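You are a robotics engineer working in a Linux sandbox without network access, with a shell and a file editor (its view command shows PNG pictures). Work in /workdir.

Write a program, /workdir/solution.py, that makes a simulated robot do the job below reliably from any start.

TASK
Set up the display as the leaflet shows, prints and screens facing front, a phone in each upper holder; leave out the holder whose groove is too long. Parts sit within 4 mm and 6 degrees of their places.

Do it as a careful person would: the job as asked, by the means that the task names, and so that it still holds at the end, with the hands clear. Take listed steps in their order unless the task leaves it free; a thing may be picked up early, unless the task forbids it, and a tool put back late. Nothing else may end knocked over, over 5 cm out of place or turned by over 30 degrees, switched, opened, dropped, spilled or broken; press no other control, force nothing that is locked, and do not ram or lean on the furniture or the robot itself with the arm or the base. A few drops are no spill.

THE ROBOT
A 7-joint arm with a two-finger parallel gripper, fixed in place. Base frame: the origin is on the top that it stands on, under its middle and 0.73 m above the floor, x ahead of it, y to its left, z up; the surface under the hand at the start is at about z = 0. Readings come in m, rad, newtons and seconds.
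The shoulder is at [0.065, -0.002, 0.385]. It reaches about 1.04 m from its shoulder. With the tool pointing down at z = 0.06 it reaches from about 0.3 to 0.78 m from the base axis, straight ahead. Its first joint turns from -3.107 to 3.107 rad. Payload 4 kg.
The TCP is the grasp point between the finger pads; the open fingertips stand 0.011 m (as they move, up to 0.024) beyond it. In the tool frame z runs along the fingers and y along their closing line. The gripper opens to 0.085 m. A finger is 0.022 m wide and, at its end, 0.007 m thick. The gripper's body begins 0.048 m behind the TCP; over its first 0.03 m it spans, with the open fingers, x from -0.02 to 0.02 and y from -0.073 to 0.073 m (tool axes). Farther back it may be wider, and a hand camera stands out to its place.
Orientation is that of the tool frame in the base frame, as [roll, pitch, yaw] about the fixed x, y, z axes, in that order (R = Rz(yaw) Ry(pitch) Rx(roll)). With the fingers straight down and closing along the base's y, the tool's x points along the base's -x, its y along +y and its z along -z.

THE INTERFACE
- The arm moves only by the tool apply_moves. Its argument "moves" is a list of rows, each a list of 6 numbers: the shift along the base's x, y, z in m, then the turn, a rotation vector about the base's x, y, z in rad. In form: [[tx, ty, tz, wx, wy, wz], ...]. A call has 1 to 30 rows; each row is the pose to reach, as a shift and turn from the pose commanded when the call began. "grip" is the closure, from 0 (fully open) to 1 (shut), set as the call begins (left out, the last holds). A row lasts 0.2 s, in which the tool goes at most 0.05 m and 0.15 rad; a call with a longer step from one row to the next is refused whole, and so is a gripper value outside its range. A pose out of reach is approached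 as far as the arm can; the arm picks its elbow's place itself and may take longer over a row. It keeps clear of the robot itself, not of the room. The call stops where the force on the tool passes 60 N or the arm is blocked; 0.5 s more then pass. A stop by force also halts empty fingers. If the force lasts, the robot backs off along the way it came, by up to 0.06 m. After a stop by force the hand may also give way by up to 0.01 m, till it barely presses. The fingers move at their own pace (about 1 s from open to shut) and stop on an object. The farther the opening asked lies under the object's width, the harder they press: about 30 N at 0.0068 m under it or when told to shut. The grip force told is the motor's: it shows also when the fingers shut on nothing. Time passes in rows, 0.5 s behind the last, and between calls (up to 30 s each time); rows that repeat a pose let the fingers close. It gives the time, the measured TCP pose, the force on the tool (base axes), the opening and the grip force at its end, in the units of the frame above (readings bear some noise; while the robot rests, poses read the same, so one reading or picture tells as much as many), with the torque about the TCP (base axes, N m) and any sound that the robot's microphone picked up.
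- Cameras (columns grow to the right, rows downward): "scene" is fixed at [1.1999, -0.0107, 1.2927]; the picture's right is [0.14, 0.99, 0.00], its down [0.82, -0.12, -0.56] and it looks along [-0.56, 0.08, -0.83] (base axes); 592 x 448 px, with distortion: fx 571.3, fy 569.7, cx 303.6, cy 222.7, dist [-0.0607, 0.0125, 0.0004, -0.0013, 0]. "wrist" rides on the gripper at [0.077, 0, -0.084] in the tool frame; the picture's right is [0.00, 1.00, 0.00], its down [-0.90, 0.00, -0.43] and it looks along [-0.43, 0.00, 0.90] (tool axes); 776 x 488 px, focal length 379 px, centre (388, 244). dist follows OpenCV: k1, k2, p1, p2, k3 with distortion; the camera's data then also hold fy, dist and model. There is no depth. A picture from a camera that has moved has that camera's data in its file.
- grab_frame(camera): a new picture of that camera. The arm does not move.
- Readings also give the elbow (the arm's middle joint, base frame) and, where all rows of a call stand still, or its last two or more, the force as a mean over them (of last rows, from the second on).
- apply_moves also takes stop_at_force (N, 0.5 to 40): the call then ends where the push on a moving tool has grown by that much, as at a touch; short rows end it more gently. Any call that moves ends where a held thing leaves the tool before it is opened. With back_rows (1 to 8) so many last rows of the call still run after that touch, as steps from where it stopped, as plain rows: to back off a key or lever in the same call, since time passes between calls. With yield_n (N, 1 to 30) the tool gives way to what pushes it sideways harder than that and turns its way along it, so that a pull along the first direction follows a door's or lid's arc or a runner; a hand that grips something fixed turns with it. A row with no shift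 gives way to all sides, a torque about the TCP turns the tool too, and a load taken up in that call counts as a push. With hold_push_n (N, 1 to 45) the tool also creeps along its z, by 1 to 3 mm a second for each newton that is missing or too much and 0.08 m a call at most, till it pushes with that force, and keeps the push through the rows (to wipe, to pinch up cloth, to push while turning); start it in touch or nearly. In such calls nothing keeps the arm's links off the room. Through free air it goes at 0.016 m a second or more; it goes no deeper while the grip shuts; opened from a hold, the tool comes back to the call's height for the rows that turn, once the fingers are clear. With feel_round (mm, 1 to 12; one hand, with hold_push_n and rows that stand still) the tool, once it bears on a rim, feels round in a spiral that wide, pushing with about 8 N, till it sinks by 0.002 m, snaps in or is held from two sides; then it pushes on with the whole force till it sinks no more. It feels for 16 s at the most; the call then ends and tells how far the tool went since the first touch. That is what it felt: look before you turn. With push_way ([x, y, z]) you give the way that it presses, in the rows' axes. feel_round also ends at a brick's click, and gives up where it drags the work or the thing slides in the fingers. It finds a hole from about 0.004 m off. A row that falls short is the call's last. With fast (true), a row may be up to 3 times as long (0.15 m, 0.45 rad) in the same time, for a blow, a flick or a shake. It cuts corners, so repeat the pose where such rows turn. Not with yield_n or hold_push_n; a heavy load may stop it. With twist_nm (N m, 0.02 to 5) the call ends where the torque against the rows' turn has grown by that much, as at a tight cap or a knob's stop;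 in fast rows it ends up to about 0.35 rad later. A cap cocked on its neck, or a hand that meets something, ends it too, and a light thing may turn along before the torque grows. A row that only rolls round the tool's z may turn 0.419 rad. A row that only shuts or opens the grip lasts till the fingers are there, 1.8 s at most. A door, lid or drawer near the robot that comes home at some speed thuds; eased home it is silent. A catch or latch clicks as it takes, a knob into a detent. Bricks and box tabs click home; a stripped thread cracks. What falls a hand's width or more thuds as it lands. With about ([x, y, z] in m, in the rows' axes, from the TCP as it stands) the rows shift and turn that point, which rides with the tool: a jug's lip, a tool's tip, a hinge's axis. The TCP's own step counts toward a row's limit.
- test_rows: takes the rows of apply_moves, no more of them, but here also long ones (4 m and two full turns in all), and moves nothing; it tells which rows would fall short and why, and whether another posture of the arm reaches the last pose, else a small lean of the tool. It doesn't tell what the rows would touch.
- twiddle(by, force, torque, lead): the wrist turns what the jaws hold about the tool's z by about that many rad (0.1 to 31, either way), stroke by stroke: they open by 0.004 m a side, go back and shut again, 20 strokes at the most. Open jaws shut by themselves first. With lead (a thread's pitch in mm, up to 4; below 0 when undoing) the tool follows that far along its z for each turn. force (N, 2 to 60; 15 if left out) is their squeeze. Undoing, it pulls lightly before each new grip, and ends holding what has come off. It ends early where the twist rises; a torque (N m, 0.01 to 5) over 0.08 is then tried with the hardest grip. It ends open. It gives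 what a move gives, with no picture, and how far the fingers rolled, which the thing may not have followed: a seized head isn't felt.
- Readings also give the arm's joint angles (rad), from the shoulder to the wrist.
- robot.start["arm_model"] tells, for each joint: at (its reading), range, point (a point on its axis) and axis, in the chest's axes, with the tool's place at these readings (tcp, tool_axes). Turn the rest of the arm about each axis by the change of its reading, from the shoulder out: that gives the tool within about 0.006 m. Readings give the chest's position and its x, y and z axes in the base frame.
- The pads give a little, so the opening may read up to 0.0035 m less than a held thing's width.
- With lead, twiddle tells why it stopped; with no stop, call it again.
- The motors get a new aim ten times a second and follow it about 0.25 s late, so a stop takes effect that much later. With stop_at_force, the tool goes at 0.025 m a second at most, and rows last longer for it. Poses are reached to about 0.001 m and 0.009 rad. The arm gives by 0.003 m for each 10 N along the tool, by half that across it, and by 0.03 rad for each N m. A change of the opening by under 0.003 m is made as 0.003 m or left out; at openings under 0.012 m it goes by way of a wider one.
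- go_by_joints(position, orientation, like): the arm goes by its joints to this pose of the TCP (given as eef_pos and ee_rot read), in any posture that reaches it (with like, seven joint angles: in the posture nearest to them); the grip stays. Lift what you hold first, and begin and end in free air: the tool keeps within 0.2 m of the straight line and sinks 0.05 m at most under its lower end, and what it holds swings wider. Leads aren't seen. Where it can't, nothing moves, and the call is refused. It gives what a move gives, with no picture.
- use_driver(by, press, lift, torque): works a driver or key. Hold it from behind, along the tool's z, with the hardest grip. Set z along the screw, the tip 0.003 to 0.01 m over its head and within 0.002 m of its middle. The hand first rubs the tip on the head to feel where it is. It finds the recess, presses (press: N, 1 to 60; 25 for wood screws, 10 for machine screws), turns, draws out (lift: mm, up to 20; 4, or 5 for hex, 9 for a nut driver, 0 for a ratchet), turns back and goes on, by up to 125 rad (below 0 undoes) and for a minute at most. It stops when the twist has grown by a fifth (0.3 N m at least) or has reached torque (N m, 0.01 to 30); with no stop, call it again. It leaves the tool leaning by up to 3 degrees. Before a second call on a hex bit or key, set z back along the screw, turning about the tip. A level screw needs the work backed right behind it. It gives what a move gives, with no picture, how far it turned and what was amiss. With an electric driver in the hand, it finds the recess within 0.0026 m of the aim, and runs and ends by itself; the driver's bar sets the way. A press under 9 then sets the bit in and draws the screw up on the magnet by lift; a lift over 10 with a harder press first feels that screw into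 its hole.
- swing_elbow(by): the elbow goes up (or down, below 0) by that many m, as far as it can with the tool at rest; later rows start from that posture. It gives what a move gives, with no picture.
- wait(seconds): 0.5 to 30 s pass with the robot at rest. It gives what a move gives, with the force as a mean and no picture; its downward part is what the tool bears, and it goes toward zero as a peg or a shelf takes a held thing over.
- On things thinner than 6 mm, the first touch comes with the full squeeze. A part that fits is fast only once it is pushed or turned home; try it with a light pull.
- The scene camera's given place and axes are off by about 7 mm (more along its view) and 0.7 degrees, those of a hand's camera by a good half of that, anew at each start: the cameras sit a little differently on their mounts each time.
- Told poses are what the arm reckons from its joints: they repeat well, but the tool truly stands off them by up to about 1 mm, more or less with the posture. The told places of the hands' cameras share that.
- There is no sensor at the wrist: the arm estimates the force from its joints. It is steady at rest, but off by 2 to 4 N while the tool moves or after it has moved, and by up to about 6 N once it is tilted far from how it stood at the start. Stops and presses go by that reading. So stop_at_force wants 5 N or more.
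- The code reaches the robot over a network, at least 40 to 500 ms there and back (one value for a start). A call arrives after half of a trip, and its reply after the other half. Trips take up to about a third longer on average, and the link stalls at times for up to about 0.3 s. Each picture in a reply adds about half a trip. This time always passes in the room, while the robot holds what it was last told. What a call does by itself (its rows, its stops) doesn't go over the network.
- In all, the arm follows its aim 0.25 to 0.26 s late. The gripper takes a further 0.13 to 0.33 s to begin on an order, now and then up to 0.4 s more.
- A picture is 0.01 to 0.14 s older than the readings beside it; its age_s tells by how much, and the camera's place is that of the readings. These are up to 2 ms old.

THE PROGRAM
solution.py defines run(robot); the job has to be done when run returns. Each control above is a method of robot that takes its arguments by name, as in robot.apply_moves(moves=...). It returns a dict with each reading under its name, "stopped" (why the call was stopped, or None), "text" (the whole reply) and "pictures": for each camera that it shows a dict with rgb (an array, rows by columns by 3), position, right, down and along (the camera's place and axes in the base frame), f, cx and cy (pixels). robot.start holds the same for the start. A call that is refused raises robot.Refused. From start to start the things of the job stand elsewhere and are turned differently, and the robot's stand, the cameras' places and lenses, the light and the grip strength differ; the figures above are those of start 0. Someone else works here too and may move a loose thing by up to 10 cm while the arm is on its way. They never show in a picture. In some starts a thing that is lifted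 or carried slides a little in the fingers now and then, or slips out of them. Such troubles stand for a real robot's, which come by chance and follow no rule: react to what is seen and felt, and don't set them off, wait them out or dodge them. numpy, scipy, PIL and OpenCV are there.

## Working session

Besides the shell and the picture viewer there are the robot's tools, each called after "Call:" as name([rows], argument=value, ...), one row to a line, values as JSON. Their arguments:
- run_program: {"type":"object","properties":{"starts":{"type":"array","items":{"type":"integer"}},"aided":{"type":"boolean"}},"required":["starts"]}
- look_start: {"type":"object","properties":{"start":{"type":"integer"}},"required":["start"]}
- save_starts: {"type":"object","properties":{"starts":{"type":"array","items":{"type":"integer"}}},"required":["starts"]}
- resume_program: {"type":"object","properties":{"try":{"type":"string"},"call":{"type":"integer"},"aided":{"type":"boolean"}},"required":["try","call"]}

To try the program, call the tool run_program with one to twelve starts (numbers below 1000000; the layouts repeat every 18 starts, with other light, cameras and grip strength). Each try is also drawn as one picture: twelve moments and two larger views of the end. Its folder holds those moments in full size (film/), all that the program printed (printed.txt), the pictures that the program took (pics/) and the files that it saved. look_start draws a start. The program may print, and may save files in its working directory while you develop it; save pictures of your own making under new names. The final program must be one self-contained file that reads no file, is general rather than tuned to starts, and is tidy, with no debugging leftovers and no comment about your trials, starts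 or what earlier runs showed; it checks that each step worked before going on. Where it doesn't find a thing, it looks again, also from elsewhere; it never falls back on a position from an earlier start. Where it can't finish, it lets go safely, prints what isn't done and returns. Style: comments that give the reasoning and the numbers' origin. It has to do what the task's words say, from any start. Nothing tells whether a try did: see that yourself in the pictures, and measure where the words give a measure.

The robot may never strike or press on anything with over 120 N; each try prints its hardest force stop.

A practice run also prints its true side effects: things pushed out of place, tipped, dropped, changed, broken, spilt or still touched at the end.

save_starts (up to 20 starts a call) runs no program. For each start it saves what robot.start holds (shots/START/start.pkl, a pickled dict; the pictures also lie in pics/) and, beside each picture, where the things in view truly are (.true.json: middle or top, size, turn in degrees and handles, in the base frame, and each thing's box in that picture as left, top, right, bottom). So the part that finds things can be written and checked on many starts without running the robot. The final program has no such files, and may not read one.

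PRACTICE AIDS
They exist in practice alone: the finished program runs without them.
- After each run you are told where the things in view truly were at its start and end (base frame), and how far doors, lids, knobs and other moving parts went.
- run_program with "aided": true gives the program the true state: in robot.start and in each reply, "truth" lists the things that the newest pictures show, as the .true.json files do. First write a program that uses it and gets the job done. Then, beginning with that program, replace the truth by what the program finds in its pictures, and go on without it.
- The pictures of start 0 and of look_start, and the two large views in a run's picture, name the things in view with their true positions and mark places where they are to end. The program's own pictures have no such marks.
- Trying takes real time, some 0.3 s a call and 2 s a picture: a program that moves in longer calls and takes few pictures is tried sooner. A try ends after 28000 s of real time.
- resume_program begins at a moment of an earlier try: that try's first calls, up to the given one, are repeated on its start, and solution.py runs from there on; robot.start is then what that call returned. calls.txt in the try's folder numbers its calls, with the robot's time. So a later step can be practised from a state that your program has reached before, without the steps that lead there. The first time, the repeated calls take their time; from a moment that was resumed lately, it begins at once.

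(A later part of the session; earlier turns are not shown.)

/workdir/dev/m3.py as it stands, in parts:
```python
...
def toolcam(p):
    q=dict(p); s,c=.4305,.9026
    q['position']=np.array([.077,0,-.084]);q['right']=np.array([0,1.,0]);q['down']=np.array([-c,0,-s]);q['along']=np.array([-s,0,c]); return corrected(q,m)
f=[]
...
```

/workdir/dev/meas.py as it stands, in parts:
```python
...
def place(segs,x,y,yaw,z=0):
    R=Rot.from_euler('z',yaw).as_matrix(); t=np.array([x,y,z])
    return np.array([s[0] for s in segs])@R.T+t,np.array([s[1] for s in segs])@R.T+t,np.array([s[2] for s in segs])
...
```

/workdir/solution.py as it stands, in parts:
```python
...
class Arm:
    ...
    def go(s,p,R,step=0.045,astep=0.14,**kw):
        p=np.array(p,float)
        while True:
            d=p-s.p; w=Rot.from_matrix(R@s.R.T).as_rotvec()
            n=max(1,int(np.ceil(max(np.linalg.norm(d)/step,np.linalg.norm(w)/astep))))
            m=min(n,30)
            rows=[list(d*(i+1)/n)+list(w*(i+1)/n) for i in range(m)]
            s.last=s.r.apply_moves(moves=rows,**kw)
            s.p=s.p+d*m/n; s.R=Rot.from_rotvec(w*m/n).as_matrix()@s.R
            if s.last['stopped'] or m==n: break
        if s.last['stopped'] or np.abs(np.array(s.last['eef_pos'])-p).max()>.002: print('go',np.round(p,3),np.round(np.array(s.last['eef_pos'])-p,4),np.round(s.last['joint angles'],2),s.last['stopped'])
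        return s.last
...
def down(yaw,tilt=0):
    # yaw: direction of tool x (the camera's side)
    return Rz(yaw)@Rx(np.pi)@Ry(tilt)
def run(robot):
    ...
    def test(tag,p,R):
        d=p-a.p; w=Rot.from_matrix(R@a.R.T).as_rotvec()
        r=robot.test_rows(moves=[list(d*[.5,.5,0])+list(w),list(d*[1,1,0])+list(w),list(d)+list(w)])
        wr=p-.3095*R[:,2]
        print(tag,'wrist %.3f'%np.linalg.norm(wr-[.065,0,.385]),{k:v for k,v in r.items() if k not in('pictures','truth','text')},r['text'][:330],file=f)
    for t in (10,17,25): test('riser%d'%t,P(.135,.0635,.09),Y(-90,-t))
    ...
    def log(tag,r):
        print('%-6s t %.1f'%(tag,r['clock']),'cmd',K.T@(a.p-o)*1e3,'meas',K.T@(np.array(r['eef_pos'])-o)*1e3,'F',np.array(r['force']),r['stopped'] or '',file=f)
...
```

```bash
mkdir -p /workdir/dev/src && cd /workdir/dev/src && cat > 10_head.py <<'E'
"""Sets up the phone-holder display in the order of its leaflet.

    risers -> shelf -> sign -> upper holders -> lower holders -> name tiles -> phones

Every part is found by fitting its drawing (edges or outline) to pictures of the hand's
camera. The slots leave half a millimetre a side, no more than the arm scatters, so a part
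is measured in the fingers together with its slot, and is then felt into place.

Lengths are in mm and angles in degrees, except in the calls to the robot. A pose is a
4 x 4 matrix. Each part's frame lies in the middle of its underside, with x to the right,
y to the back and z up as the part stands in the finished display.
"""
from itertools import product

import cv2
import numpy as np
from numpy.linalg import inv, norm
from scipy.spatial.transform import Rotation


class Trouble(Exception):
    """A step has not worked; the message says how."""


# ---------------------------------------------------------------------------------- poses

def pose(at=(0, 0, 0), turn=(0, 0, 0)):
    """The pose with this place and this rotation vector."""
    matrix = np.eye(4)
    matrix[:3, :3] = Rotation.from_rotvec(np.radians(turn)).as_matrix()
    matrix[:3, 3] = at
    return matrix


def twist(matrix):
    """Place and rotation vector of a pose, as six numbers."""
    return np.r_[matrix[:3, 3], np.degrees(Rotation.from_matrix(matrix[:3, :3]).as_rotvec())]


def untwist(six):
    return pose(six[:3], six[3:])


def put(matrix, points):
    return np.asarray(points, float) @ matrix[:3, :3].T + matrix[:3, 3]


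def raised(matrix, by):
    return pose((0, 0, by)) @ matrix


def heading_of(matrix):
    return np.degrees(np.arctan2(matrix[1, 0], matrix[0, 0]))


def tilt_of(matrix):
    return np.degrees(np.arccos(np.clip(matrix[2, 2], -1, 1)))


def apart(one, other):
    """Distance and angle between two poses."""
    six = twist(inv(one) @ other)
    return norm(six[:3]), norm(six[3:])


def wrapped(angle):
    return (angle + 180) % 360 - 180


def pointing_down(heading, front=0, right=0):
    """A hand whose camera is on the side `heading`, its wrist leaning to -y and to +x."""
    return (pose(turn=(front, 0, 0)) @ pose(turn=(0, right, 0))
            @ pose(turn=(0, 0, heading)) @ pose(turn=(180, 0, 0)))


E
cat > 20_shapes.py <<'E'
# --------------------------------------------------------------------------------- shapes

class Shape:
    """Convex solids, which hide things and get in the way, and the edges a camera sees."""

    def __init__(self):
        self.corners = []               # of each solid
        self.planes = []                # of each solid: outward normals and offsets
        self.edges = np.zeros((0, 7))   # samples: point, direction, 1 round a dark recess
        self.skin = np.zeros((0, 3))    # points all over the surface

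    def prism(self, profile, left, right, spacing=5):
        """Adds a solid with a convex, anticlockwise profile in (y, z), from x = left to right."""
        profile = np.array(profile, float)
        sides = np.roll(profile, -1, 0) - profile
        normals = np.c_[np.zeros(len(sides)), sides[:, 1], -sides[:, 0]] / norm(sides, axis=1)[:, None]
        self.planes.append(np.r_[np.c_[normals, -(normals[:, 1:] * profile).sum(1)],
                                 [[-1, 0, 0, left], [1, 0, 0, -right]]])
        self.corners.append(np.array([(x, y, z) for x in (left, right) for y, z in profile]))
        rim = np.concatenate([np.linspace(a, a + side, int(norm(side) / spacing) + 1, endpoint=False)
                              for a, side in zip(profile, sides)])
        rings = int(np.ptp(profile, axis=0).min() / 2 / spacing) + 1
        face = np.concatenate([rim + (rim.mean(0) - rim) * k / rings for k in range(1, rings + 1)])
        layers = [(x, rim) for x in np.linspace(left, right, int((right - left) / spacing) + 2)]
        self.skin = np.concatenate([self.skin] + [np.c_[np.full(len(points), x), points]
                                                  for x, points in layers + [(left, face), (right, face)]])
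        return self

    def box(self, xs, ys, zs, spacing=5):
        (left, right), (front, back), (low, high) = sorted(xs), sorted(ys), sorted(zs)
        return self.prism([(front, low), (back, low), (back, high), (front, high)], left, right, spacing)

    def block(self, middle, size, spacing=5):
        """Adds a box that stands on the point `middle`."""
        (x, y, z), (width, depth, height) = middle, size
        return self.box((x - width / 2, x + width / 2), (y - depth / 2, y + depth / 2), (z, z + height), spacing)

    def line(self, start, end, recess=0):
        start, end = np.array(start, float), np.array(end, float)
        length = norm(end - start)
        count = int(np.clip(length / 2.5, min(4, max(1, length - 2)), 30))
        points = start + np.outer(np.arange(1, count + 1) / (count + 1), end - start)
        self.edges = np.r_[self.edges, np.c_[points, np.tile([*(end - start) / length, recess], (count, 1))]]
        return self

    def outline(self, corners, recess=0):
        for start, end in zip(corners, corners[1:] + corners[:1]):
            self.line(start, end, recess)
        return self

    def rectangle(self, middle, size, recess=0):
        (x, y, z), (width, depth) = middle, size
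        return self.outline([(x + i * width / 2, y + j * depth / 2, z)
                             for i, j in ((-1, -1), (1, -1), (1, 1), (-1, 1))], recess)

    def circle(self, middle, diameter, recess=0):
        return self.outline([np.add(middle, (diameter / 2 * np.cos(a), diameter / 2 * np.sin(a), 0))
                             for a in np.radians(np.arange(0, 360, 30))], recess)

    def plate(self, size):
        """Adds a box on the origin with all its twelve edges."""
        width, depth, height = size
        for i, j in product((-0.5, 0.5), repeat=2):
            self.line((i * width, j * depth, 0), (i * width, j * depth, height))
        return self.block((0, 0, 0), size).rectangle((0, 0, 0), size[:2]).rectangle((0, 0, height), size[:2])


# The kit's measures, taken from calibrated close pictures; the depths by touch.
BOARD_TOP = 12                          # the ware board, on which the parts are laid out
PLINTH_SIZE = (300, 245, 18)
SHELF_SIZE = (300, 118, 12)
SIGN_BLOCK = (92, 28, 22)               # on the shelf's middle; it carries the sign's slot
RISER_SIZE = (12, 90, 80)
PEG = (8, 9)                            # diameter and height, on the riser's top
SIGN_SIZE = (80, 6, 100)
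TILE_SIZE = (48, 6, 30)
PHONE_SIZE = (71, 10, 146)
HOLDER_WIDTH, HOLDER_LENGTH, LONG_HOLDER_LENGTH = 60, 74, 86
PAD = (64, 78)                          # a holder's place: a felt-lined recess
RISER_X, RISER_Y = 135, 63.5
LOWER_X, LOWER_PAD_Y, LOWER_TILE_Y = 60, -50, -108
UPPER_X, UPPER_PAD_Y, UPPER_TILE_Y = 85, 12, -46
PAD_DEPTH, TILE_DEPTH, RISER_DEPTH, SIGN_DEPTH = 3, 8, 12, 22
PLAY = 1                                # by which a slot is wider and longer than its part

# The racks that are fixed to the ware board, from the board's middle.
RISER_RACKS = [(-255, 100), (-197, 100)]
SIGN_RACK = (-228, 5)
TILE_RACKS = [(-268, -70), (-193, -70), (-268, -130), (-193, -130)]
PHONE_RACKS = [(240, 115), (355, 115)]


def deck(size, pad_x, pad_y, tile_y):
    """What plinth and shelf share: a board with two pads and a tile's slot before each."""
    top = size[2]
    shape = Shape().block((0, 0, 0), size, 8).rectangle((0, 0, top), size[:2])
    for side in (-1, 1):
        shape.rectangle((side * pad_x, pad_y, top), PAD, 1)
        shape.rectangle((side * pad_x, tile_y, top), np.add(TILE_SIZE[:2], PLAY), 1)
    return shape


def plinth_shape():
    shape = deck(PLINTH_SIZE, LOWER_X, LOWER_PAD_Y, LOWER_TILE_Y)
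    for side in (-1, 1):
        shape.rectangle((side * RISER_X, RISER_Y, PLINTH_SIZE[2]), np.add(RISER_SIZE[:2], PLAY), 1)
    return shape


def shelf_shape():
    shape = deck(SHELF_SIZE, UPPER_X, UPPER_PAD_Y, UPPER_TILE_Y).block((0, 0, SHELF_SIZE[2]), SIGN_BLOCK)
    top = SHELF_SIZE[2] + SIGN_BLOCK[2]
    shape.rectangle((0, 0, top), SIGN_BLOCK[:2]).rectangle((0, 0, top), np.add(SIGN_SIZE[:2], PLAY), 1)
    for side in (-1, 1):
        shape.circle((side * RISER_X, 0, SHELF_SIZE[2]), PEG[0] + PLAY, 1)
    return shape


def riser_shape():
    return Shape().plate(RISER_SIZE).block((0, 0, RISER_SIZE[2]), (PEG[0], PEG[0], PEG[1]))


def holder_shape(length):
    """A clay slab rolled up at both ends: 21 x 27 mm in front, 34 x 41 mm behind."""
    shape = Shape()
    angles = np.radians(np.arange(0, 360, 22.5))
    for middle, half_length, half_height in ((10.5 - length / 2, 10.5, 13.5), (length / 2 - 17, 17, 20.5)):
        fullness = np.where(np.sin(angles) < 0, 0.7, 0.95)   # the rolls are squarer below
        y, z = (np.sign(v) * np.abs(v) ** fullness for v in (np.cos(angles), np.sin(angles)))
        shape.prism(np.c_[middle + half_length * y, half_height * (1 + z)], -HOLDER_WIDTH / 2, HOLDER_WIDTH / 2)
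    return shape.box((-HOLDER_WIDTH / 2, HOLDER_WIDTH / 2), (10 - length / 2, length / 2 - 17), (0, 5))


def board_shape():
    """The ware board and its racks, with the origin on its top."""
    shape = Shape().block((0, 0, -BOARD_TOP), (880, 350, BOARD_TOP), 100).rectangle((0, 0, 0), (880, 350))
    for places, size in ((RISER_RACKS, (27, 105, 12)), ([SIGN_RACK], (21, 95, 30)),
                         (TILE_RACKS, (63, 20, 8)), (PHONE_RACKS, (86, 25, 30))):
        for x, y in places:
            shape.block((x, y, 0), size, 100)
    return shape


PLINTH, SHELF, RISER, BOARD = plinth_shape(), shelf_shape(), riser_shape(), board_shape()
SIGN, TILE, PHONE = (Shape().plate(size) for size in (SIGN_SIZE, TILE_SIZE, PHONE_SIZE))
HOLDER, LONG_HOLDER = holder_shape(HOLDER_LENGTH), holder_shape(LONG_HOLDER_LENGTH)
FULL_OPENING = 85


def fingertip(opening):
    """How far the tips stand beyond the TCP: 24 shut, 11 open; they swing on 57 mm links."""
    return 24 - 57.2 + np.sqrt(57.2 ** 2 - (opening / 2 - 5.6) ** 2)


def hand_shape(opening, known={}):
    """The hand in the tool's frame. A rib doubles each finger's thickness just behind its tip."""
    opening = round(float(opening) * 2) / 2
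    if opening not in known:
        half, tip, shape = opening / 2, fingertip(opening), Shape()
        for side in (-1, 1):
            shape.box((-11, 11), (side * half, side * (half + 7)), (tip - 38, tip), 4)
            shape.box((-8, 8), (side * (half + 7), side * (half + 14)), (tip - 40, tip - 4), 4)
            shape.box((-15, 15), (side * half, side * min(half + 34, 73)), (-48, tip - 38), 6)
        shape.box((-20, 20), (-73, 73), (-90, -48), 7)
        shape.box((-36, 36), (-36, 36), (-150, -78), 10)     # the gripper's round base
        shape.box((-42, 42), (-42, 42), (-320, -150), 20)    # the wrist
        shape.box((-88, -42), (-50, 50), (-225, -165), 15)   # a housing on the wrist
        shape.box((40, 92), (-23, 23), (-125, -72), 7)       # the camera
        known[opening] = shape
    return known[opening]


def solids_of(shape, where):
    """The shape's solids at this pose: planes, and a sphere that holds each."""
    back = inv(where)
    return [(planes @ back, put(where, corners.mean(0)), norm(corners - corners.mean(0), axis=1).max())
            for planes, corners in zip(shape.planes, shape.corners)]


def clearance(points, solids, enough=40):
    """The least distance of the points from the solids (never too much), up to `enough`."""
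    least, low, high = enough, points.min(0), points.max(0)
    for planes, middle, radius in solids:
        if norm(middle - np.clip(middle, low, high)) < radius + least:
            least = min(least, (planes[:, :3] @ points.T + planes[:, 3:]).max(0).min())
    return least


def hidden(points, eye, solids):
    """Which points the solids hide from the eye. A solid doesn't hide its own surface."""
    result = np.zeros(len(points), bool)
    for planes, _, _ in solids:
        start = planes[:, :3] @ eye + planes[:, 3] + 0.3
        rate = (points - eye) @ planes[:, :3].T
        rate[np.abs(rate) < 1e-9] = 1e-9
        crossing = -start / rate
        enters = np.where(rate < 0, crossing, 0).max(1)
        leaves = np.where(rate > 0, crossing, 1).min(1)
        result |= (enters < np.minimum(leaves, 1)) & (enters > 0)
    return result


E
sed -i 's/(\[SIGN_RACK\], (21, 95, 30))/([SIGN_RACK], (95, 21, 30))/' 20_shapes.py
cat > 30_vision.py <<'E'
# --------------------------------------------------------------------------------- vision

# The camera's told place on the tool (x to the picture's right, y down, z along the view).
TOLD_MOUNT = pose((77, 0, -85), (0, -25.5, 0)) @ pose(turn=(0, 0, 90))


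class View:
    """A picture of the hand's camera, with the pose and opening of the hand that took it."""

    def __init__(self, picture, opening, mount):
        self.rgb = cv2.GaussianBlur(picture["rgb"].astype(np.float32), (0, 0), 0.6)
        self.focal, self.centre = picture["f"], np.array([picture["cx"], picture["cy"]])
        told = np.eye(4)
        axes = np.column_stack([picture["right"], picture["down"], picture["along"]])
        told[:3, :3] = Rotation.from_matrix(axes).as_matrix()
        told[:3, 3] = np.array(picture["position"]) * 1000
        self.tool = told @ inv(TOLD_MOUNT)
        self.camera = self.tool @ mount
        self.fingers = solids_of(hand_shape(opening), self.tool)[:8]
        self.strengths = None

    def project(self, points):
        """Pixels of points in the base frame; what is behind the camera lands far outside."""
        local = put(inv(self.camera), points)
        return self.focal * local[..., :2] / np.maximum(local[..., 2:], 1) + self.centre

    def shows(self, pixels, border=6):
        return ((pixels > border) & (pixels < np.array(self.rgb.shape[1::-1]) - 1 - border)).all(-1)

    def cover(self, shape, where, grow=0):
        """The pixels that the shape covers."""
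        mask = np.zeros(self.rgb.shape[:2], np.uint8)
        for corners in shape.corners:
            points = put(where, corners)
            if put(inv(self.camera), points)[:, 2].min() > 10:
                hull = cv2.convexHull(np.round(self.project(points) * 16).astype(np.int32))
                cv2.fillConvexPoly(mask, hull, 1, shift=4)
        return cv2.dilate(mask, np.ones((2 * grow + 1,) * 2, np.uint8)) > 0

    def edge_strengths(self):
        """For each of eight directions, how clear an edge is at each pixel (0 to 1)."""
        if self.strengths is None:
            smooth = cv2.GaussianBlur(self.rgb, (0, 0), 1.0)
            level = cv2.blur(smooth.mean(2), (9, 9)) + 25
            dx, dy = (cv2.Sobel(smooth, cv2.CV_32F, i, 1 - i) / 8 for i in (1, 0))
            xx, xy, yy = (dx * dx).sum(2), (dx * dy).sum(2), (dy * dy).sum(2)
            self.strengths = []
            for angle in np.arange(8) * np.pi / 8:
                c, s = np.float32(np.cos(angle)), np.float32(np.sin(angle))
                across = np.sqrt(np.abs(c * c * xx + 2 * c * s * xy + s * s * yy))
                along = np.sqrt(np.abs(s * s * xx - 2 * c * s * xy + c * c * yy))
                self.strengths.append(np.tanh(np.maximum(across - along, 0) / level * 16))
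        return self.strengths


def visible_edges(view, shape, where, others):
    """The shape's edge samples that the view shows, with their pixels and normals there."""
    points = put(where, shape.edges[:, :3])
    pixels = view.project(points)
    along = view.project(put(where, shape.edges[:, :3] + shape.edges[:, 3:6])) - pixels
    length = norm(along, axis=1)
    seen = view.shows(pixels) & (length > 0.25)
    seen[seen] = ~hidden(points[seen], view.camera[:3, 3], solids_of(shape, where) + view.fingers + others)
    along = along[seen] / length[seen, None]
    return shape.edges[seen], pixels[seen], np.c_[-along[:, 1], along[:, 0]]


def crowded(pixels, normals, limit=3.0):
    """Which samples have a second edge so close beside them that the two blur into one."""
    offset = pixels[None] - pixels[:, None]
    across = np.abs((offset * normals[:, None]).sum(2))
    return ((across > 0.4) & (across < limit) & (norm(offset, axis=2) < 9)
            & (np.abs(normals @ normals.T) > 0.95)).any(1)


def snap(image, pixels, normals, signs, reach):
    """How far along each normal the clearest edge lies, and whether there is one.

    A sign of 1 asks for an edge that gets brighter along the normal, 0 for any change.
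    """
    step, span = 0.25, 6
    offsets = np.arange(-reach - 1, reach + 1.01, step)
    tangents = np.c_[normals[:, 1], -normals[:, 0]]
    profile = 0
    for shift in (-1.5, -0.5, 0.5, 1.5):
        at = (pixels + shift * tangents)[:, None] + offsets[:, None] * normals[:, None]
        profile = profile + cv2.remap(image, at.astype(np.float32), None, cv2.INTER_CUBIC,
                                      borderMode=cv2.BORDER_REPLICATE) / 4
    change = profile[:, span:] - profile[:, :-span]
    offsets = offsets[span // 2:-span // 2]
    # Wood is bright in red and green; felt and shade are not, even where they glare.
    strength = np.where(signs[:, None] > 0, change[..., :2].sum(2) * 0.8, norm(change, axis=2))
    peak = (strength[:, 1:-1] >= strength[:, :-2]) & (strength[:, 1:-1] >= strength[:, 2:])
    nearness = 1 - 0.5 * (offsets[1:-1] / reach) ** 2
    index = (strength[:, 1:-1] * peak * nearness).argmax(1) + 1
    rows = np.arange(len(index))
    before, top, after = (strength[rows, index + k] for k in (-1, 0, 1))
    found = peak[rows, index - 1] & (top > 1.5 + 0.04 * profile.mean((1, 2)))
    return offsets[index] + step * np.clip((before - after) / np.minimum(2 * (before - 2 * top + after), -1e-6), -1, 1), found


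def match_edges(view, shape, where, others, reach):
    """Pairs the shape's edges with the picture's: points, pixels, normals, and how many were tried."""
    edges, pixels, normals = visible_edges(view, shape, where, others)
    clear = ~crowded(pixels, normals)
    edges, pixels, normals = edges[clear], pixels[clear], normals[clear]
    if not len(edges):
        return np.zeros((0, 3)), pixels, normals, 0
    shift, found = snap(view.rgb, pixels, normals, edges[:, 6], reach)
    return edges[found, :3], (pixels + shift[:, None] * normals)[found], normals[found], len(edges)


def slopes(view, frame, points, pixels, normals):
    """The matched points' misses in pixels, and how a twist in `frame` changes them."""
    to_camera = inv(view.camera) @ frame
    local = put(to_camera, points)
    flat = local[:, :2] / local[:, 2:]
    misses = ((view.focal * flat + view.centre - pixels) * normals).sum(1)
    pull = np.c_[normals, -(normals * flat).sum(1)] * view.focal / local[:, 2:] @ to_camera[:3, :3]
    return misses, np.c_[pull, np.radians(np.cross(points, pull))]


def refine(views, frames, shape, guess, spread, others, reaches=(4, 2.5, 1.5), start=np.zeros(6), match=match_edges):
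    """Fits the shape to the views, in each of which it stands near `frame @ guess`.

    The frame is the hand for a held part, and the expected pose for one that stands.
    `spread` tells how far the part may be off along and about the frame's axes.
    Returns the twist found, the share of edges that agree with it, and their number.
    """
    spread, offset, share, tried = np.maximum(spread, 1e-3), np.array(start, float), 0, 0
    for reach in reaches:
        matches = [match(view, shape, frame @ untwist(offset) @ guess, others, reach)
                   for view, frame in zip(views, frames)]
        tried = sum(count for *_, count in matches)
        if sum(len(points) for points, *_ in matches) < 8:
            return offset, 0, tried
        for _ in range(4):
            parts = [slopes(view, frame @ untwist(offset), put(guess, points), pixels, normals)
                     for view, frame, (points, pixels, normals, _) in zip(views, frames, matches)]
            misses, rates = (np.concatenate(column) for column in zip(*parts))
            weight = 1 / (1 + (misses / (reach / 3.5)) ** 2)
            step = np.linalg.solve(rates.T * weight @ rates + np.diag(spread ** -2.0),
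                                   -rates.T @ (weight * misses) - offset / spread ** 2)
            offset = twist(untwist(offset) @ untwist(step))
        share = (np.abs(misses + rates @ step) < reach * 0.6).sum() / tried
    return offset, share, tried


def lattice(spans, steps):
    """All twists within the spans, at these steps."""
    return np.array(list(product(*[np.arange(-(span // step), span // step + 0.5) * step
                                   for span, step in zip(spans, steps)])))


def search(view, frame, shape, guess, twists, others, slack=2, keep=1):
    """The twists at which the shape's edges lie best on the picture's, within `slack` pixels."""
    edges, _, normals = visible_edges(view, shape, frame @ guess, others)
    if len(edges) < 8:
        return [np.zeros(6)]
    some = np.linspace(0, len(edges) - 1, min(len(edges), 140)).astype(int)
    points = put(guess, edges[some, :3])
    direction = np.round(np.arctan2(normals[some, 1], normals[some, 0]) / np.pi * 8).astype(int) % 8
    kernel = np.ones((2 * slack + 1,) * 2, np.uint8)
    maps = np.array([cv2.blur(cv2.dilate(strength, kernel), (3, 3)) for strength in view.edge_strengths()])
    turns = Rotation.from_rotvec(np.radians(twists[:, 3:])).as_matrix()
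    pixels = view.project(put(frame, points @ turns.transpose(0, 2, 1) + twists[:, None, :3]))
    inside = view.shows(pixels, 1)
    column, row = np.where(inside[..., None], pixels + 0.5, 0).astype(int).transpose(2, 0, 1)
    score = np.where(inside, maps[direction, row, column], 0.3).mean(1)
    best = []
    for _ in range(keep):
        index = score.argmax()
        best.append(twists[index])
        score[norm(pixels - pixels[index], axis=2).mean(1) < 2.5 * slack] = -1
    return best


def calibrate(views, poses):
    """The camera's true place on the tool, and the plinth's pose, from views of the plinth.

    `poses` are the plinth's as fitted to each view alone. The views are taken with the hand
    turned different ways, so they agree only with the true mount. Each view may also be off
    by the arm's own error, about 0.5 mm and 0.05 degrees.
    """
    matches = [match_edges(view, PLINTH, where, [], 2)[:3] for view, where in zip(views, poses)]
    mount = inv(views[0].tool) @ views[0].camera
    plinth = pose((*poses[0][:2, 3], BOARD_TOP), (0, 0, heading_of(poses[0])))
    spread = np.r_[[8] * 3, [1] * 3, 50, 50, 0.2, 0.02, 0.02, 10, ([0.5] * 3 + [0.05] * 3) * len(views)]
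    offset = np.zeros(len(spread))
    for scale in (50, 10, 2, 0.6, 0.6, 0.6):
        normal, pull = np.diag(spread ** -2.0), -offset / spread ** 2
        where = plinth @ untwist(offset[6:12])
        for k, (view, (points, pixels, normals)) in enumerate(zip(views, matches)):
            own = slice(12 + 6 * k, 18 + 6 * k)
            view.camera = view.tool @ untwist(offset[own]) @ mount @ untwist(offset[:6])
            rates = np.zeros((len(points), len(spread)))
            misses, rates[:, 6:12] = slopes(view, where, points, pixels, normals)
            for columns, frame in ((slice(0, 6), view.camera), (own, view.tool)):
                rates[:, columns] = -slopes(view, frame, put(inv(frame) @ where, points), pixels, normals)[1]
            weight = 1 / (1 + (misses / scale) ** 2)
            normal += rates.T * weight @ rates
            pull -= rates.T @ (weight * misses)
        offset += np.linalg.solve(normal, pull)
    mount = mount @ untwist(offset[:6])
    for view in views:
        view.camera = view.tool @ mount
    return mount, plinth @ untwist(offset[6:12])


def from_above(view, image, height, middle, size, scale):
    """The image as a map of the plane z = height round `middle`, and where it is known."""
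    steps = (np.arange(size) - (size - 1) / 2) * scale
    x, y = np.meshgrid(middle[0] + steps, middle[1] + steps)
    pixels = view.project(np.dstack([x, y, np.full_like(x, height)])).astype(np.float32)
    free = np.ones(image.shape[:2], np.float32)
    free[int(image.shape[0] * 0.6):] = 0                      # the fingers' part of the picture
    free[:int(image.shape[0] * 0.8), int(view.centre[0] - 100):int(view.centre[0] + 100)] = 1
    return (cv2.remap(image, pixels, None, cv2.INTER_LINEAR),
            cv2.remap(free, pixels, None, cv2.INTER_NEAREST) > 0, np.dstack([x, y]))


def spot_deck(view, size, pad_x, pad_y, count=3):
    """Likely poses of the plinth or the shelf: orange wood with two grey pads at their distance."""
    scale, top = 4, BOARD_TOP + size[2]
    smooth = cv2.GaussianBlur(view.rgb, (0, 0), 1.5)
    warmth = (smooth[..., 0] - smooth[..., 2]) / (smooth[..., 0] + smooth[..., 2] + 60)
    eye, along = view.camera[:3, 3], view.camera[:3, 2]
    warmth, known, places = from_above(view, warmth, top, eye + along * (top - eye[2]) / along[2], 300, scale)
    warmth[~known] = np.median(warmth[known])
    half = 42
    x, y = np.meshgrid(*[np.arange(-half, half + 1.0) * scale] * 2)
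    found = []
    for heading in range(0, 360, 4):
        u, v = put(pose(turn=(0, 0, -heading)), np.dstack([x, y, 0 * x])).transpose(2, 0, 1)[:2]
        wood = (np.abs(u) < size[0] / 2) & (np.abs(v) < size[1] / 2)
        pads = (np.abs(np.abs(u) - pad_x) < PAD[0] / 2) & (np.abs(v - pad_y) < PAD[1] / 2)
        rim = wood & (np.abs(np.abs(u) - pad_x) < PAD[0] / 2 + 25) & (np.abs(v - pad_y) < PAD[1] / 2 + 25) & ~pads
        # Each pad has to stand out by itself, so the weaker of the two counts.
        score = np.minimum(*[cv2.filter2D(warmth, -1, np.float32((rim & side) / (rim & side).sum()
                                                                 - (pads & side) / (pads & side).sum()))
                             for side in (u < 0, u > 0)])
        row, column = np.unravel_index(score.argmax(), score.shape)
        found.append((score[row, column], pose((*places[row, column], BOARD_TOP), (0, 0, heading))))
    best = []
    for _, where in sorted(found, key=lambda entry: -entry[0]):
        if all(apart(where, other)[0] > 30 or apart(where, other)[1] > 15 for other in best):
            best.append(where)
    return best[:count]


E
cat > 40_arm.py <<'E'
# ------------------------------------------------------------------------------------ arm

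class Arm:
    """Moves the hand by rows, and keeps track of where it is and of how the wrist is wound."""

    def __init__(self, robot):
        self.robot = robot
        self.read(robot.start)
        self.aim = self.at                      # where the last command should bring the hand
        model = robot.start["arm_model"]
        chest = np.array(robot.start["chest position"])
        shoulder, elbow, wrist, tcp = ((np.array(point) + chest) * 1000
                                       for point in (*model["point"][1::2], model["tcp"]))
        self.shoulder = shoulder
        self.upper_arm, self.forearm, self.hand = norm(elbow - shoulder), norm(wrist - elbow), norm(tcp - wrist)
        bend = model["range"][3][1]
        self.least_reach = np.sqrt(self.upper_arm ** 2 + self.forearm ** 2
                                   + 2 * self.upper_arm * self.forearm * np.cos(bend))
        self.mount = TOLD_MOUNT

    def read(self, reply):
        self.at = np.eye(4)
        self.at[:3, :3] = Rotation.from_euler("xyz", reply["ee_rot"]).as_matrix()
        self.at[:3, 3] = np.array(reply["eef_pos"]) * 1000
        self.opening = reply["width"] * 1000
        self.force = np.array(reply["force"])
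        self.joints = np.degrees(reply["joint angles"])
        self.stopped = reply["stopped"]

    def polar(self, tool):
        """Azimuth and radius of the wrist, the TCP's height, the hand's lean and its spin.

        Lean and spin count from the radial direction; at spin 0 the camera is on the far
        side and the last joint in the middle of its range.
        """
        wrist = tool[:3, 3] - self.hand * tool[:3, 2] - self.shoulder
        azimuth = np.degrees(np.arctan2(wrist[1], wrist[0]))
        local = pose(turn=(0, 0, -azimuth)) @ tool
        axis = np.cross((0, 0, 1), -local[:3, 2])
        lean = axis / max(norm(axis), 1e-9) * (180 - tilt_of(local))
        return np.array([azimuth, norm(wrist[:2]), tool[2, 3], *lean[:2], heading_of(pose(turn=-lean) @ local)])

    def from_polar(self, azimuth, radius, height, lean_x, lean_y, spin):
        tool = pose(turn=(0, 0, azimuth)) @ pose((radius, 0, 0), (lean_x, lean_y, 0)) @ pointing_down(spin)
        tool[:3, 3] += self.shoulder + self.hand * tool[:3, 2]
        tool[2, 3] = height
        return tool

    def ease(self, tool):
        """How well the arm reaches the pose: the margin, in mm, to being folded or stretched."""
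        reach = norm(tool[:3, 3] - self.hand * tool[:3, 2] - self.shoulder)
        return min(reach - self.least_reach, self.upper_arm + self.forearm - 12 - reach)

    def arc(self, start, end):
        """Poses round the shoulder from start to end; the wrist turns the way that unwinds it."""
        first, last = self.polar(start), self.polar(end)
        q = self.joints
        heading = q[0] - q[2] * np.cos(np.radians(q[1])) - q[4] * np.cos(np.radians(q[1] + q[3])) + q[6]
        wound = heading - self.polar(self.at)[0]
        if abs(first[5]) > 100:
            first[5] = wound + wrapped(first[5] - wound)
        if abs(last[5]) > 170 and abs(first[5]) > 100:
            last[5] = first[5] + wrapped(last[5] - first[5])
        change = np.abs(last - first)
        length = np.radians(change[0]) * max(first[1], last[1]) + change[1] + change[2]
        count = int(max(length / 25, (change[0] + change[3] + change[4] + change[5]) / 6)) + 1
        return [self.from_polar(*(first + (last - first) * k / count)) for k in range(1, count + 1)]

    @staticmethod
    def straight(start, end, step=25):
        distance, angle = apart(start, end)
        count = int(max(distance / step, angle / 5)) + 1
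        turn = twist(inv(start) @ end)[3:]
        poses = [start @ pose(turn=turn * k / count) for k in range(1, count + 1)]
        for k, each in enumerate(poses, 1):
            each[:3, 3] = start[:3, 3] + (end[:3, 3] - start[:3, 3]) * k / count
        return poses

    def rows(self, poses):
        """The poses as shifts and turns from the aim; the turns run on past half a circle."""
        rows, last = [], np.zeros(3)
        for each in poses:
            turn = Rotation.from_matrix(each[:3, :3] @ self.aim[:3, :3].T).as_rotvec()
            other = turn * (1 - 2 * np.pi / max(norm(turn), 1e-9))
            last = min(turn, other, key=lambda vector: norm(vector - last))
            rows.append([float(value) for value in (*(each[:3, 3] - self.aim[:3, 3]) / 1000, *last)])
        return rows

    def follow(self, poses, opening=None, touching=False, **options):
        """Runs through the poses. Returns whether it got to the last one.

        In free air, half of the remaining error is put down to the arm's sag and lag, and
        is made up for in the next move.
        """
        if opening is not None:
            options["grip"] = float(np.clip(1 - opening / FULL_OPENING, 0, 1))
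        for first in range(0, len(poses), 26):
            chunk = poses[first:first + 26]
            self.read(self.robot.apply_moves(moves=self.rows(chunk), **options))
            self.aim = chunk[-1]
            distance, angle = apart(self.aim, self.at)
            if self.stopped or distance > 4 or angle > 2.5:
                self.aim = self.at
                return False
        if not touching:
            self.aim = self.aim @ untwist(twist(inv(self.aim) @ self.at) / 2)
        return True

    def go(self, end, step=25, **options):
        return self.follow(self.straight(self.aim, end, step), **options)

    def can_follow(self, poses):
        """Asks the robot whether it could run through the poses without meeting itself."""
        some = [poses[int(round(k))] for k in np.linspace(0, len(poses) - 1, min(len(poses), 30))]
        try:
            return "would fall short" not in self.robot.test_rows(moves=self.rows(some))
        except self.robot.Refused:
            return False

    def grip(self, opening):
        """Sets the opening and waits for the fingers, which take up to 1.8 s."""
        self.follow([self.aim], opening=opening, touching=True)
        for _ in range(3):
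            before = self.opening
            self.follow([self.aim], touching=True)
            if abs(self.opening - before) < 0.3:
                break

    def look(self):
        return View(self.robot.grab_frame(camera="wrist")["pictures"]["wrist"], self.opening, self.mount)

    def viewpoint(self, target, distance, heading, pitch=0):
        """The hand's pose that shows the target a little above the picture's middle, clear of
        the fingers. With a pitch of 25 degrees the camera looks straight down."""
        tool = pointing_down(heading) @ pose(turn=(0, pitch, 0))
        camera = tool @ self.mount
        tool[:3, 3] = target - put(camera, (0, -0.17 * distance, distance))
        return tool


E
cat > ../build.py <<'E'
import sys,glob
src=''.join(open(f).read() for f in sorted(glob.glob('/workdir/dev/src/*.py')))
open('/workdir/dev/sol.py','w').write(src)
for f in sys.argv[1:]: src+='\n\n'+open('/workdir/dev/'+f).read()
open('/workdir/solution.py','w').write(src.rstrip()+'\n')
E
cat > ../hook.py <<'E'
import pickle as _pickle, time as _time, traceback as _tb
class _Recorder:
    def __init__(s, robot):
        s._r=robot; s.start=robot.start; s.Refused=robot.Refused; s.log=[('start',{},s._slim(robot.start))]; s.truth={}
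    def _slim(s,r):
        r=dict(r)
        if r.get('pictures'):
            r['pictures']={c:dict(p,rgb=cv2.imencode('.png',p['rgb'])[1]) for c,p in r['pictures'].items()}
        return r
    def __getattr__(s,name):
        def call(**kw):
            try: r=getattr(s._r,name)(**kw)
            except s.Refused as e:
                s.log.append((name,kw,{'refused':str(e)})); raise
            s.log.append((name,kw,s._slim(r))); return r
        return call
_run=run
def run(robot):
    global RECORDER
    rec=RECORDER=_Recorder(robot)
    np.set_printoptions(suppress=True,precision=2,linewidth=200)
    try: _run(rec)
    except Exception: print(_tb.format_exc()[-900:])
    finally: _pickle.dump(rec.log,open('rec.pkl','wb'))
E
cat > ../collect.py <<'E'
def run(robot):
    arm=Arm(robot)
    g=[t for t in robot.start['truth'] if t['name']=='green sign'][0]
    kit=pose((g['centre'][0]*1e3,g['centre'][1]*1e3,0),(0,0,g['yaw']))@pose((228,15,0))
    def visit(t,tag):
        h=max(arm.aim[2,3],t[2,3],200)
        a=raised(arm.aim,h-arm.aim[2,3]); b=raised(t,h-t[2,3])
        ok=arm.follow(arm.straight(arm.aim,a)+arm.arc(a,b)+arm.straight(b,t)+[t])
        if not ok or np.abs(arm.joints[2])>60: print(tag,ok,arm.stopped,arm.joints.round(),round(arm.ease(t)))
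        arm.look()
    az=arm.polar(arm.at)[0]
    visit(arm.from_polar(az,400,380,0,10,0),'high0')
    visit(arm.from_polar(10,400,380,0,10,0),'high1')
    out=lambda p:np.degrees(np.arctan2(p[1],p[0]-65))
    p=put(kit,(0,-25,30))
    for spin,pitch,d in((-110,10,300),(0,0,260),(110,10,300)):
        visit(arm.viewpoint(p,d,out(p)+spin,pitch),'cal')
    p=put(kit,(300,-70,30))
    for spin,pitch,d in((90,10,330),(0,0,320),(-90,10,330)):
        visit(arm.viewpoint(p,d,out(p)+spin,pitch),'hold')
    p=put(kit,(-350,-30,30))
    visit(arm.viewpoint(p,380,out(p),0),'left')
E
cd .. && python3 build.py collect.py hook.py && python3 -c "import sol; print(len(sol.hand_shape(60).skin), len(sol.PLINTH.edges), len(sol.SHELF.skin))"
```

```text
3882 572 1966
```

Call:
run_program(starts=[2,7,15], aided=true)

```text
start 2: the program ran to its end; ended at 71 s after 23 calls; force stops 0; side effects: none; picture: runs/009_start2/film.png
truly, at the start (base frame, m): display riser middle [0.489, -0.048, 0.057], turned 135.0 degrees; display riser middle [0.448, -0.007, 0.057], turned 135.0 degrees; display shelf middle [0.64, -0.057, 0.029], turned -135.0 degrees; green sign middle [0.537, 0.038, 0.062], turned 135.0 degrees; dummy phone middle [0.129, 0.291, 0.085], turned 135.0 degrees; yellow phone holder middle [0.232, 0.345, 0.033], turned -125.0 degrees; yellow name tile middle [0.661, 0.105, 0.027], turned 135.0 degrees; dummy phone middle [0.047, 0.373, 0.085], turned 135.0 degrees; purple phone holder middle [0.244, 0.492, 0.033], turned 45.0 degrees; purple name tile middle [0.608, 0.158, 0.027], turned 135.0 degrees; white phone holder middle [0.308, 0.428, 0.033], turned 45.0 degrees; white name tile middle [0.619, 0.063, 0.027], turned 135.0 degrees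; red phone holder middle [0.098, 0.465, 0.032], turned -20.0 degrees; red name tile middle [0.566, 0.116, 0.027], turned 135.0 degrees; display plinth middle [0.366, 0.189, 0.021], turned 135.0 degrees; display ware board middle [0.38, 0.203, 0.021], turned 135.0 degrees
truly, at the end (base frame, m): display riser middle [0.489, -0.048, 0.057], turned 135.0 degrees; display riser middle [0.448, -0.007, 0.057], turned 135.0 degrees; display shelf middle [0.64, -0.057, 0.029], turned -135.0 degrees; green sign middle [0.537, 0.038, 0.062], turned 135.0 degrees; dummy phone middle [0.129, 0.291, 0.085], turned 135.0 degrees; yellow phone holder middle [0.232, 0.345, 0.033], turned -125.0 degrees; yellow name tile middle [0.661, 0.105, 0.027], turned 135.0 degrees; dummy phone middle [0.047, 0.373, 0.085], turned 135.0 degrees; purple phone holder middle [0.244, 0.492, 0.033], turned 45.0 degrees; purple name tile middle [0.608, 0.158, 0.027], turned 135.0 degrees; white phone holder middle [0.308, 0.428, 0.033], turned 45.0 degrees; white name tile middle [0.619, 0.063, 0.027], turned 135.0 degrees; red phone holder middle [0.098, 0.465, 0.032], turned -20.0 degrees; red name tile middle [0.566, 0.116, 0.027], turned 135.0 degrees; display leaflet middle [0.392, -0.28, 0.133], turned 143.0 degrees

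start 7: the program ran to its end; ended at 59 s after 22 calls; force stops 0; side effects: none; picture: runs/009_start7/film.png
truly, at the start (base frame, m): display riser middle [0.454, -0.013, 0.057], turned 135.0 degrees; display riser middle [0.413, 0.028, 0.057], turned 135.0 degrees; display shelf middle [0.605, -0.022, 0.029], turned -135.0 degrees; green sign middle [0.502, 0.074, 0.062], turned 135.0 degrees; dummy phone middle [0.093, 0.327, 0.085], turned 135.0 degrees; yellow phone holder middle [0.194, 0.385, 0.033], turned 45.0 degrees; yellow name tile middle [0.626, 0.141, 0.027], turned 135.0 degrees; dummy phone middle [0.012, 0.408, 0.085], turned 135.0 degrees; purple phone holder middle [0.204, 0.504, 0.033], turned -128.0 degrees; purple name tile middle [0.573, 0.194, 0.027], turned 135.0 degrees; white phone holder middle [0.272, 0.463, 0.033], turned 45.0 degrees; white name tile middle [0.583, 0.099, 0.027], turned 135.0 degrees; red phone holder middle [0.072, 0.495, 0.032], turned 31.0 degrees; red name tile middle [0.53, 0.152, 0.027], turned 135.0 degrees; long yellow phone holder middle [0.142, 0.588, 0.033], turned 45.0 degrees; display plinth middle [0.33, 0.224, 0.021], turned 135.0 degrees
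truly, at the end (base frame, m): display riser middle [0.454, -0.013, 0.057], turned 135.0 degrees; display riser middle [0.413, 0.028, 0.057], turned 135.0 degrees; display shelf middle [0.605, -0.022, 0.029], turned -135.0 degrees; green sign middle [0.502, 0.074, 0.062], turned 135.0 degrees; dummy phone middle [0.093, 0.327, 0.085], turned 135.0 degrees; yellow phone holder middle [0.194, 0.385, 0.033], turned 45.0 degrees; yellow name tile middle [0.626, 0.141, 0.027], turned 135.0 degrees; dummy phone middle [0.012, 0.408, 0.085], turned 135.0 degrees; purple phone holder middle [0.204, 0.504, 0.033], turned -128.0 degrees; purple name tile middle [0.573, 0.194, 0.027], turned 135.0 degrees; white phone holder middle [0.272, 0.463, 0.033], turned 45.0 degrees; white name tile middle [0.583, 0.099, 0.027], turned 135.0 degrees; red phone holder middle [0.072, 0.495, 0.032], turned 31.0 degrees; red name tile middle [0.53, 0.152, 0.027], turned 135.0 degrees; display leaflet middle [0.355, -0.248, 0.133], turned 144.0 degrees

start 15: the program ran to its end; ended at 59 s after 23 calls; force stops 0; side effects: none; picture: runs/009_start15/film.png
truly, at the start (base frame, m): display riser middle [0.212, -0.28, 0.057], turned 90.0 degrees; display riser middle [0.212, -0.222, 0.057], turned 90.0 degrees; display shelf middle [0.362, -0.472, 0.028], turned -180.0 degrees; green sign middle [0.307, -0.253, 0.062], turned 90.0 degrees; dummy phone middle [0.197, 0.215, 0.085], turned 90.0 degrees; yellow phone holder middle [0.297, 0.199, 0.033], turned -119.0 degrees; yellow name tile middle [0.442, -0.293, 0.027], turned 90.0 degrees; dummy phone middle [0.197, 0.33, 0.085], turned 90.0 degrees; purple phone holder middle [0.42, 0.275, 0.033],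 turned 0.0 degrees; purple name tile middle [0.442, -0.218, 0.027], turned 90.0 degrees; white phone holder middle [0.42, 0.185, 0.033], turned 0.0 degrees; white name tile middle [0.382, -0.293, 0.027], turned 90.0 degrees; red phone holder middle [0.31, 0.365, 0.032], turned 0.0 degrees; red name tile middle [0.382, -0.218, 0.027], turned 90.0 degrees; display plinth middle [0.292, -0.025, 0.021], turned 90.0 degrees; display ware board middle [0.312, -0.025, 0.021], turned 90.0 degrees
truly, at the end (base frame, m): display riser middle [0.212, -0.28, 0.057], turned 90.0 degrees; display riser middle [0.212, -0.222, 0.057], turned 90.0 degrees; display shelf middle [0.362, -0.472, 0.028], turned -180.0 degrees; green sign middle [0.307, -0.253, 0.062], turned 90.0 degrees; dummy phone middle [0.197, 0.215, 0.085], turned 90.0 degrees; yellow phone holder middle [0.297, 0.199, 0.033], turned -119.0 degrees; yellow name tile middle [0.442, -0.293, 0.027], turned 90.0 degrees; dummy phone middle [0.197, 0.33, 0.085], turned 90.0 degrees; purple phone holder middle [0.42, 0.275, 0.033], turned 0.0 degrees; purple name tile middle [0.442, -0.218, 0.027], turned 90.0 degrees; white phone holder middle [0.42, 0.185, 0.033], turned 0.0 degrees; white name tile middle [0.382, -0.293, 0.027], turned 90.0 degrees; red phone holder middle [0.31, 0.365, 0.032], turned 0.0 degrees; red name tile middle [0.382, -0.218, 0.027], turned 90.0 degrees; display leaflet middle [-0.002, -0.397, 0.133], turned 84.0 degrees
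cal True None [-69.  29. -65. 127.  24.  46.  93.] 93
```

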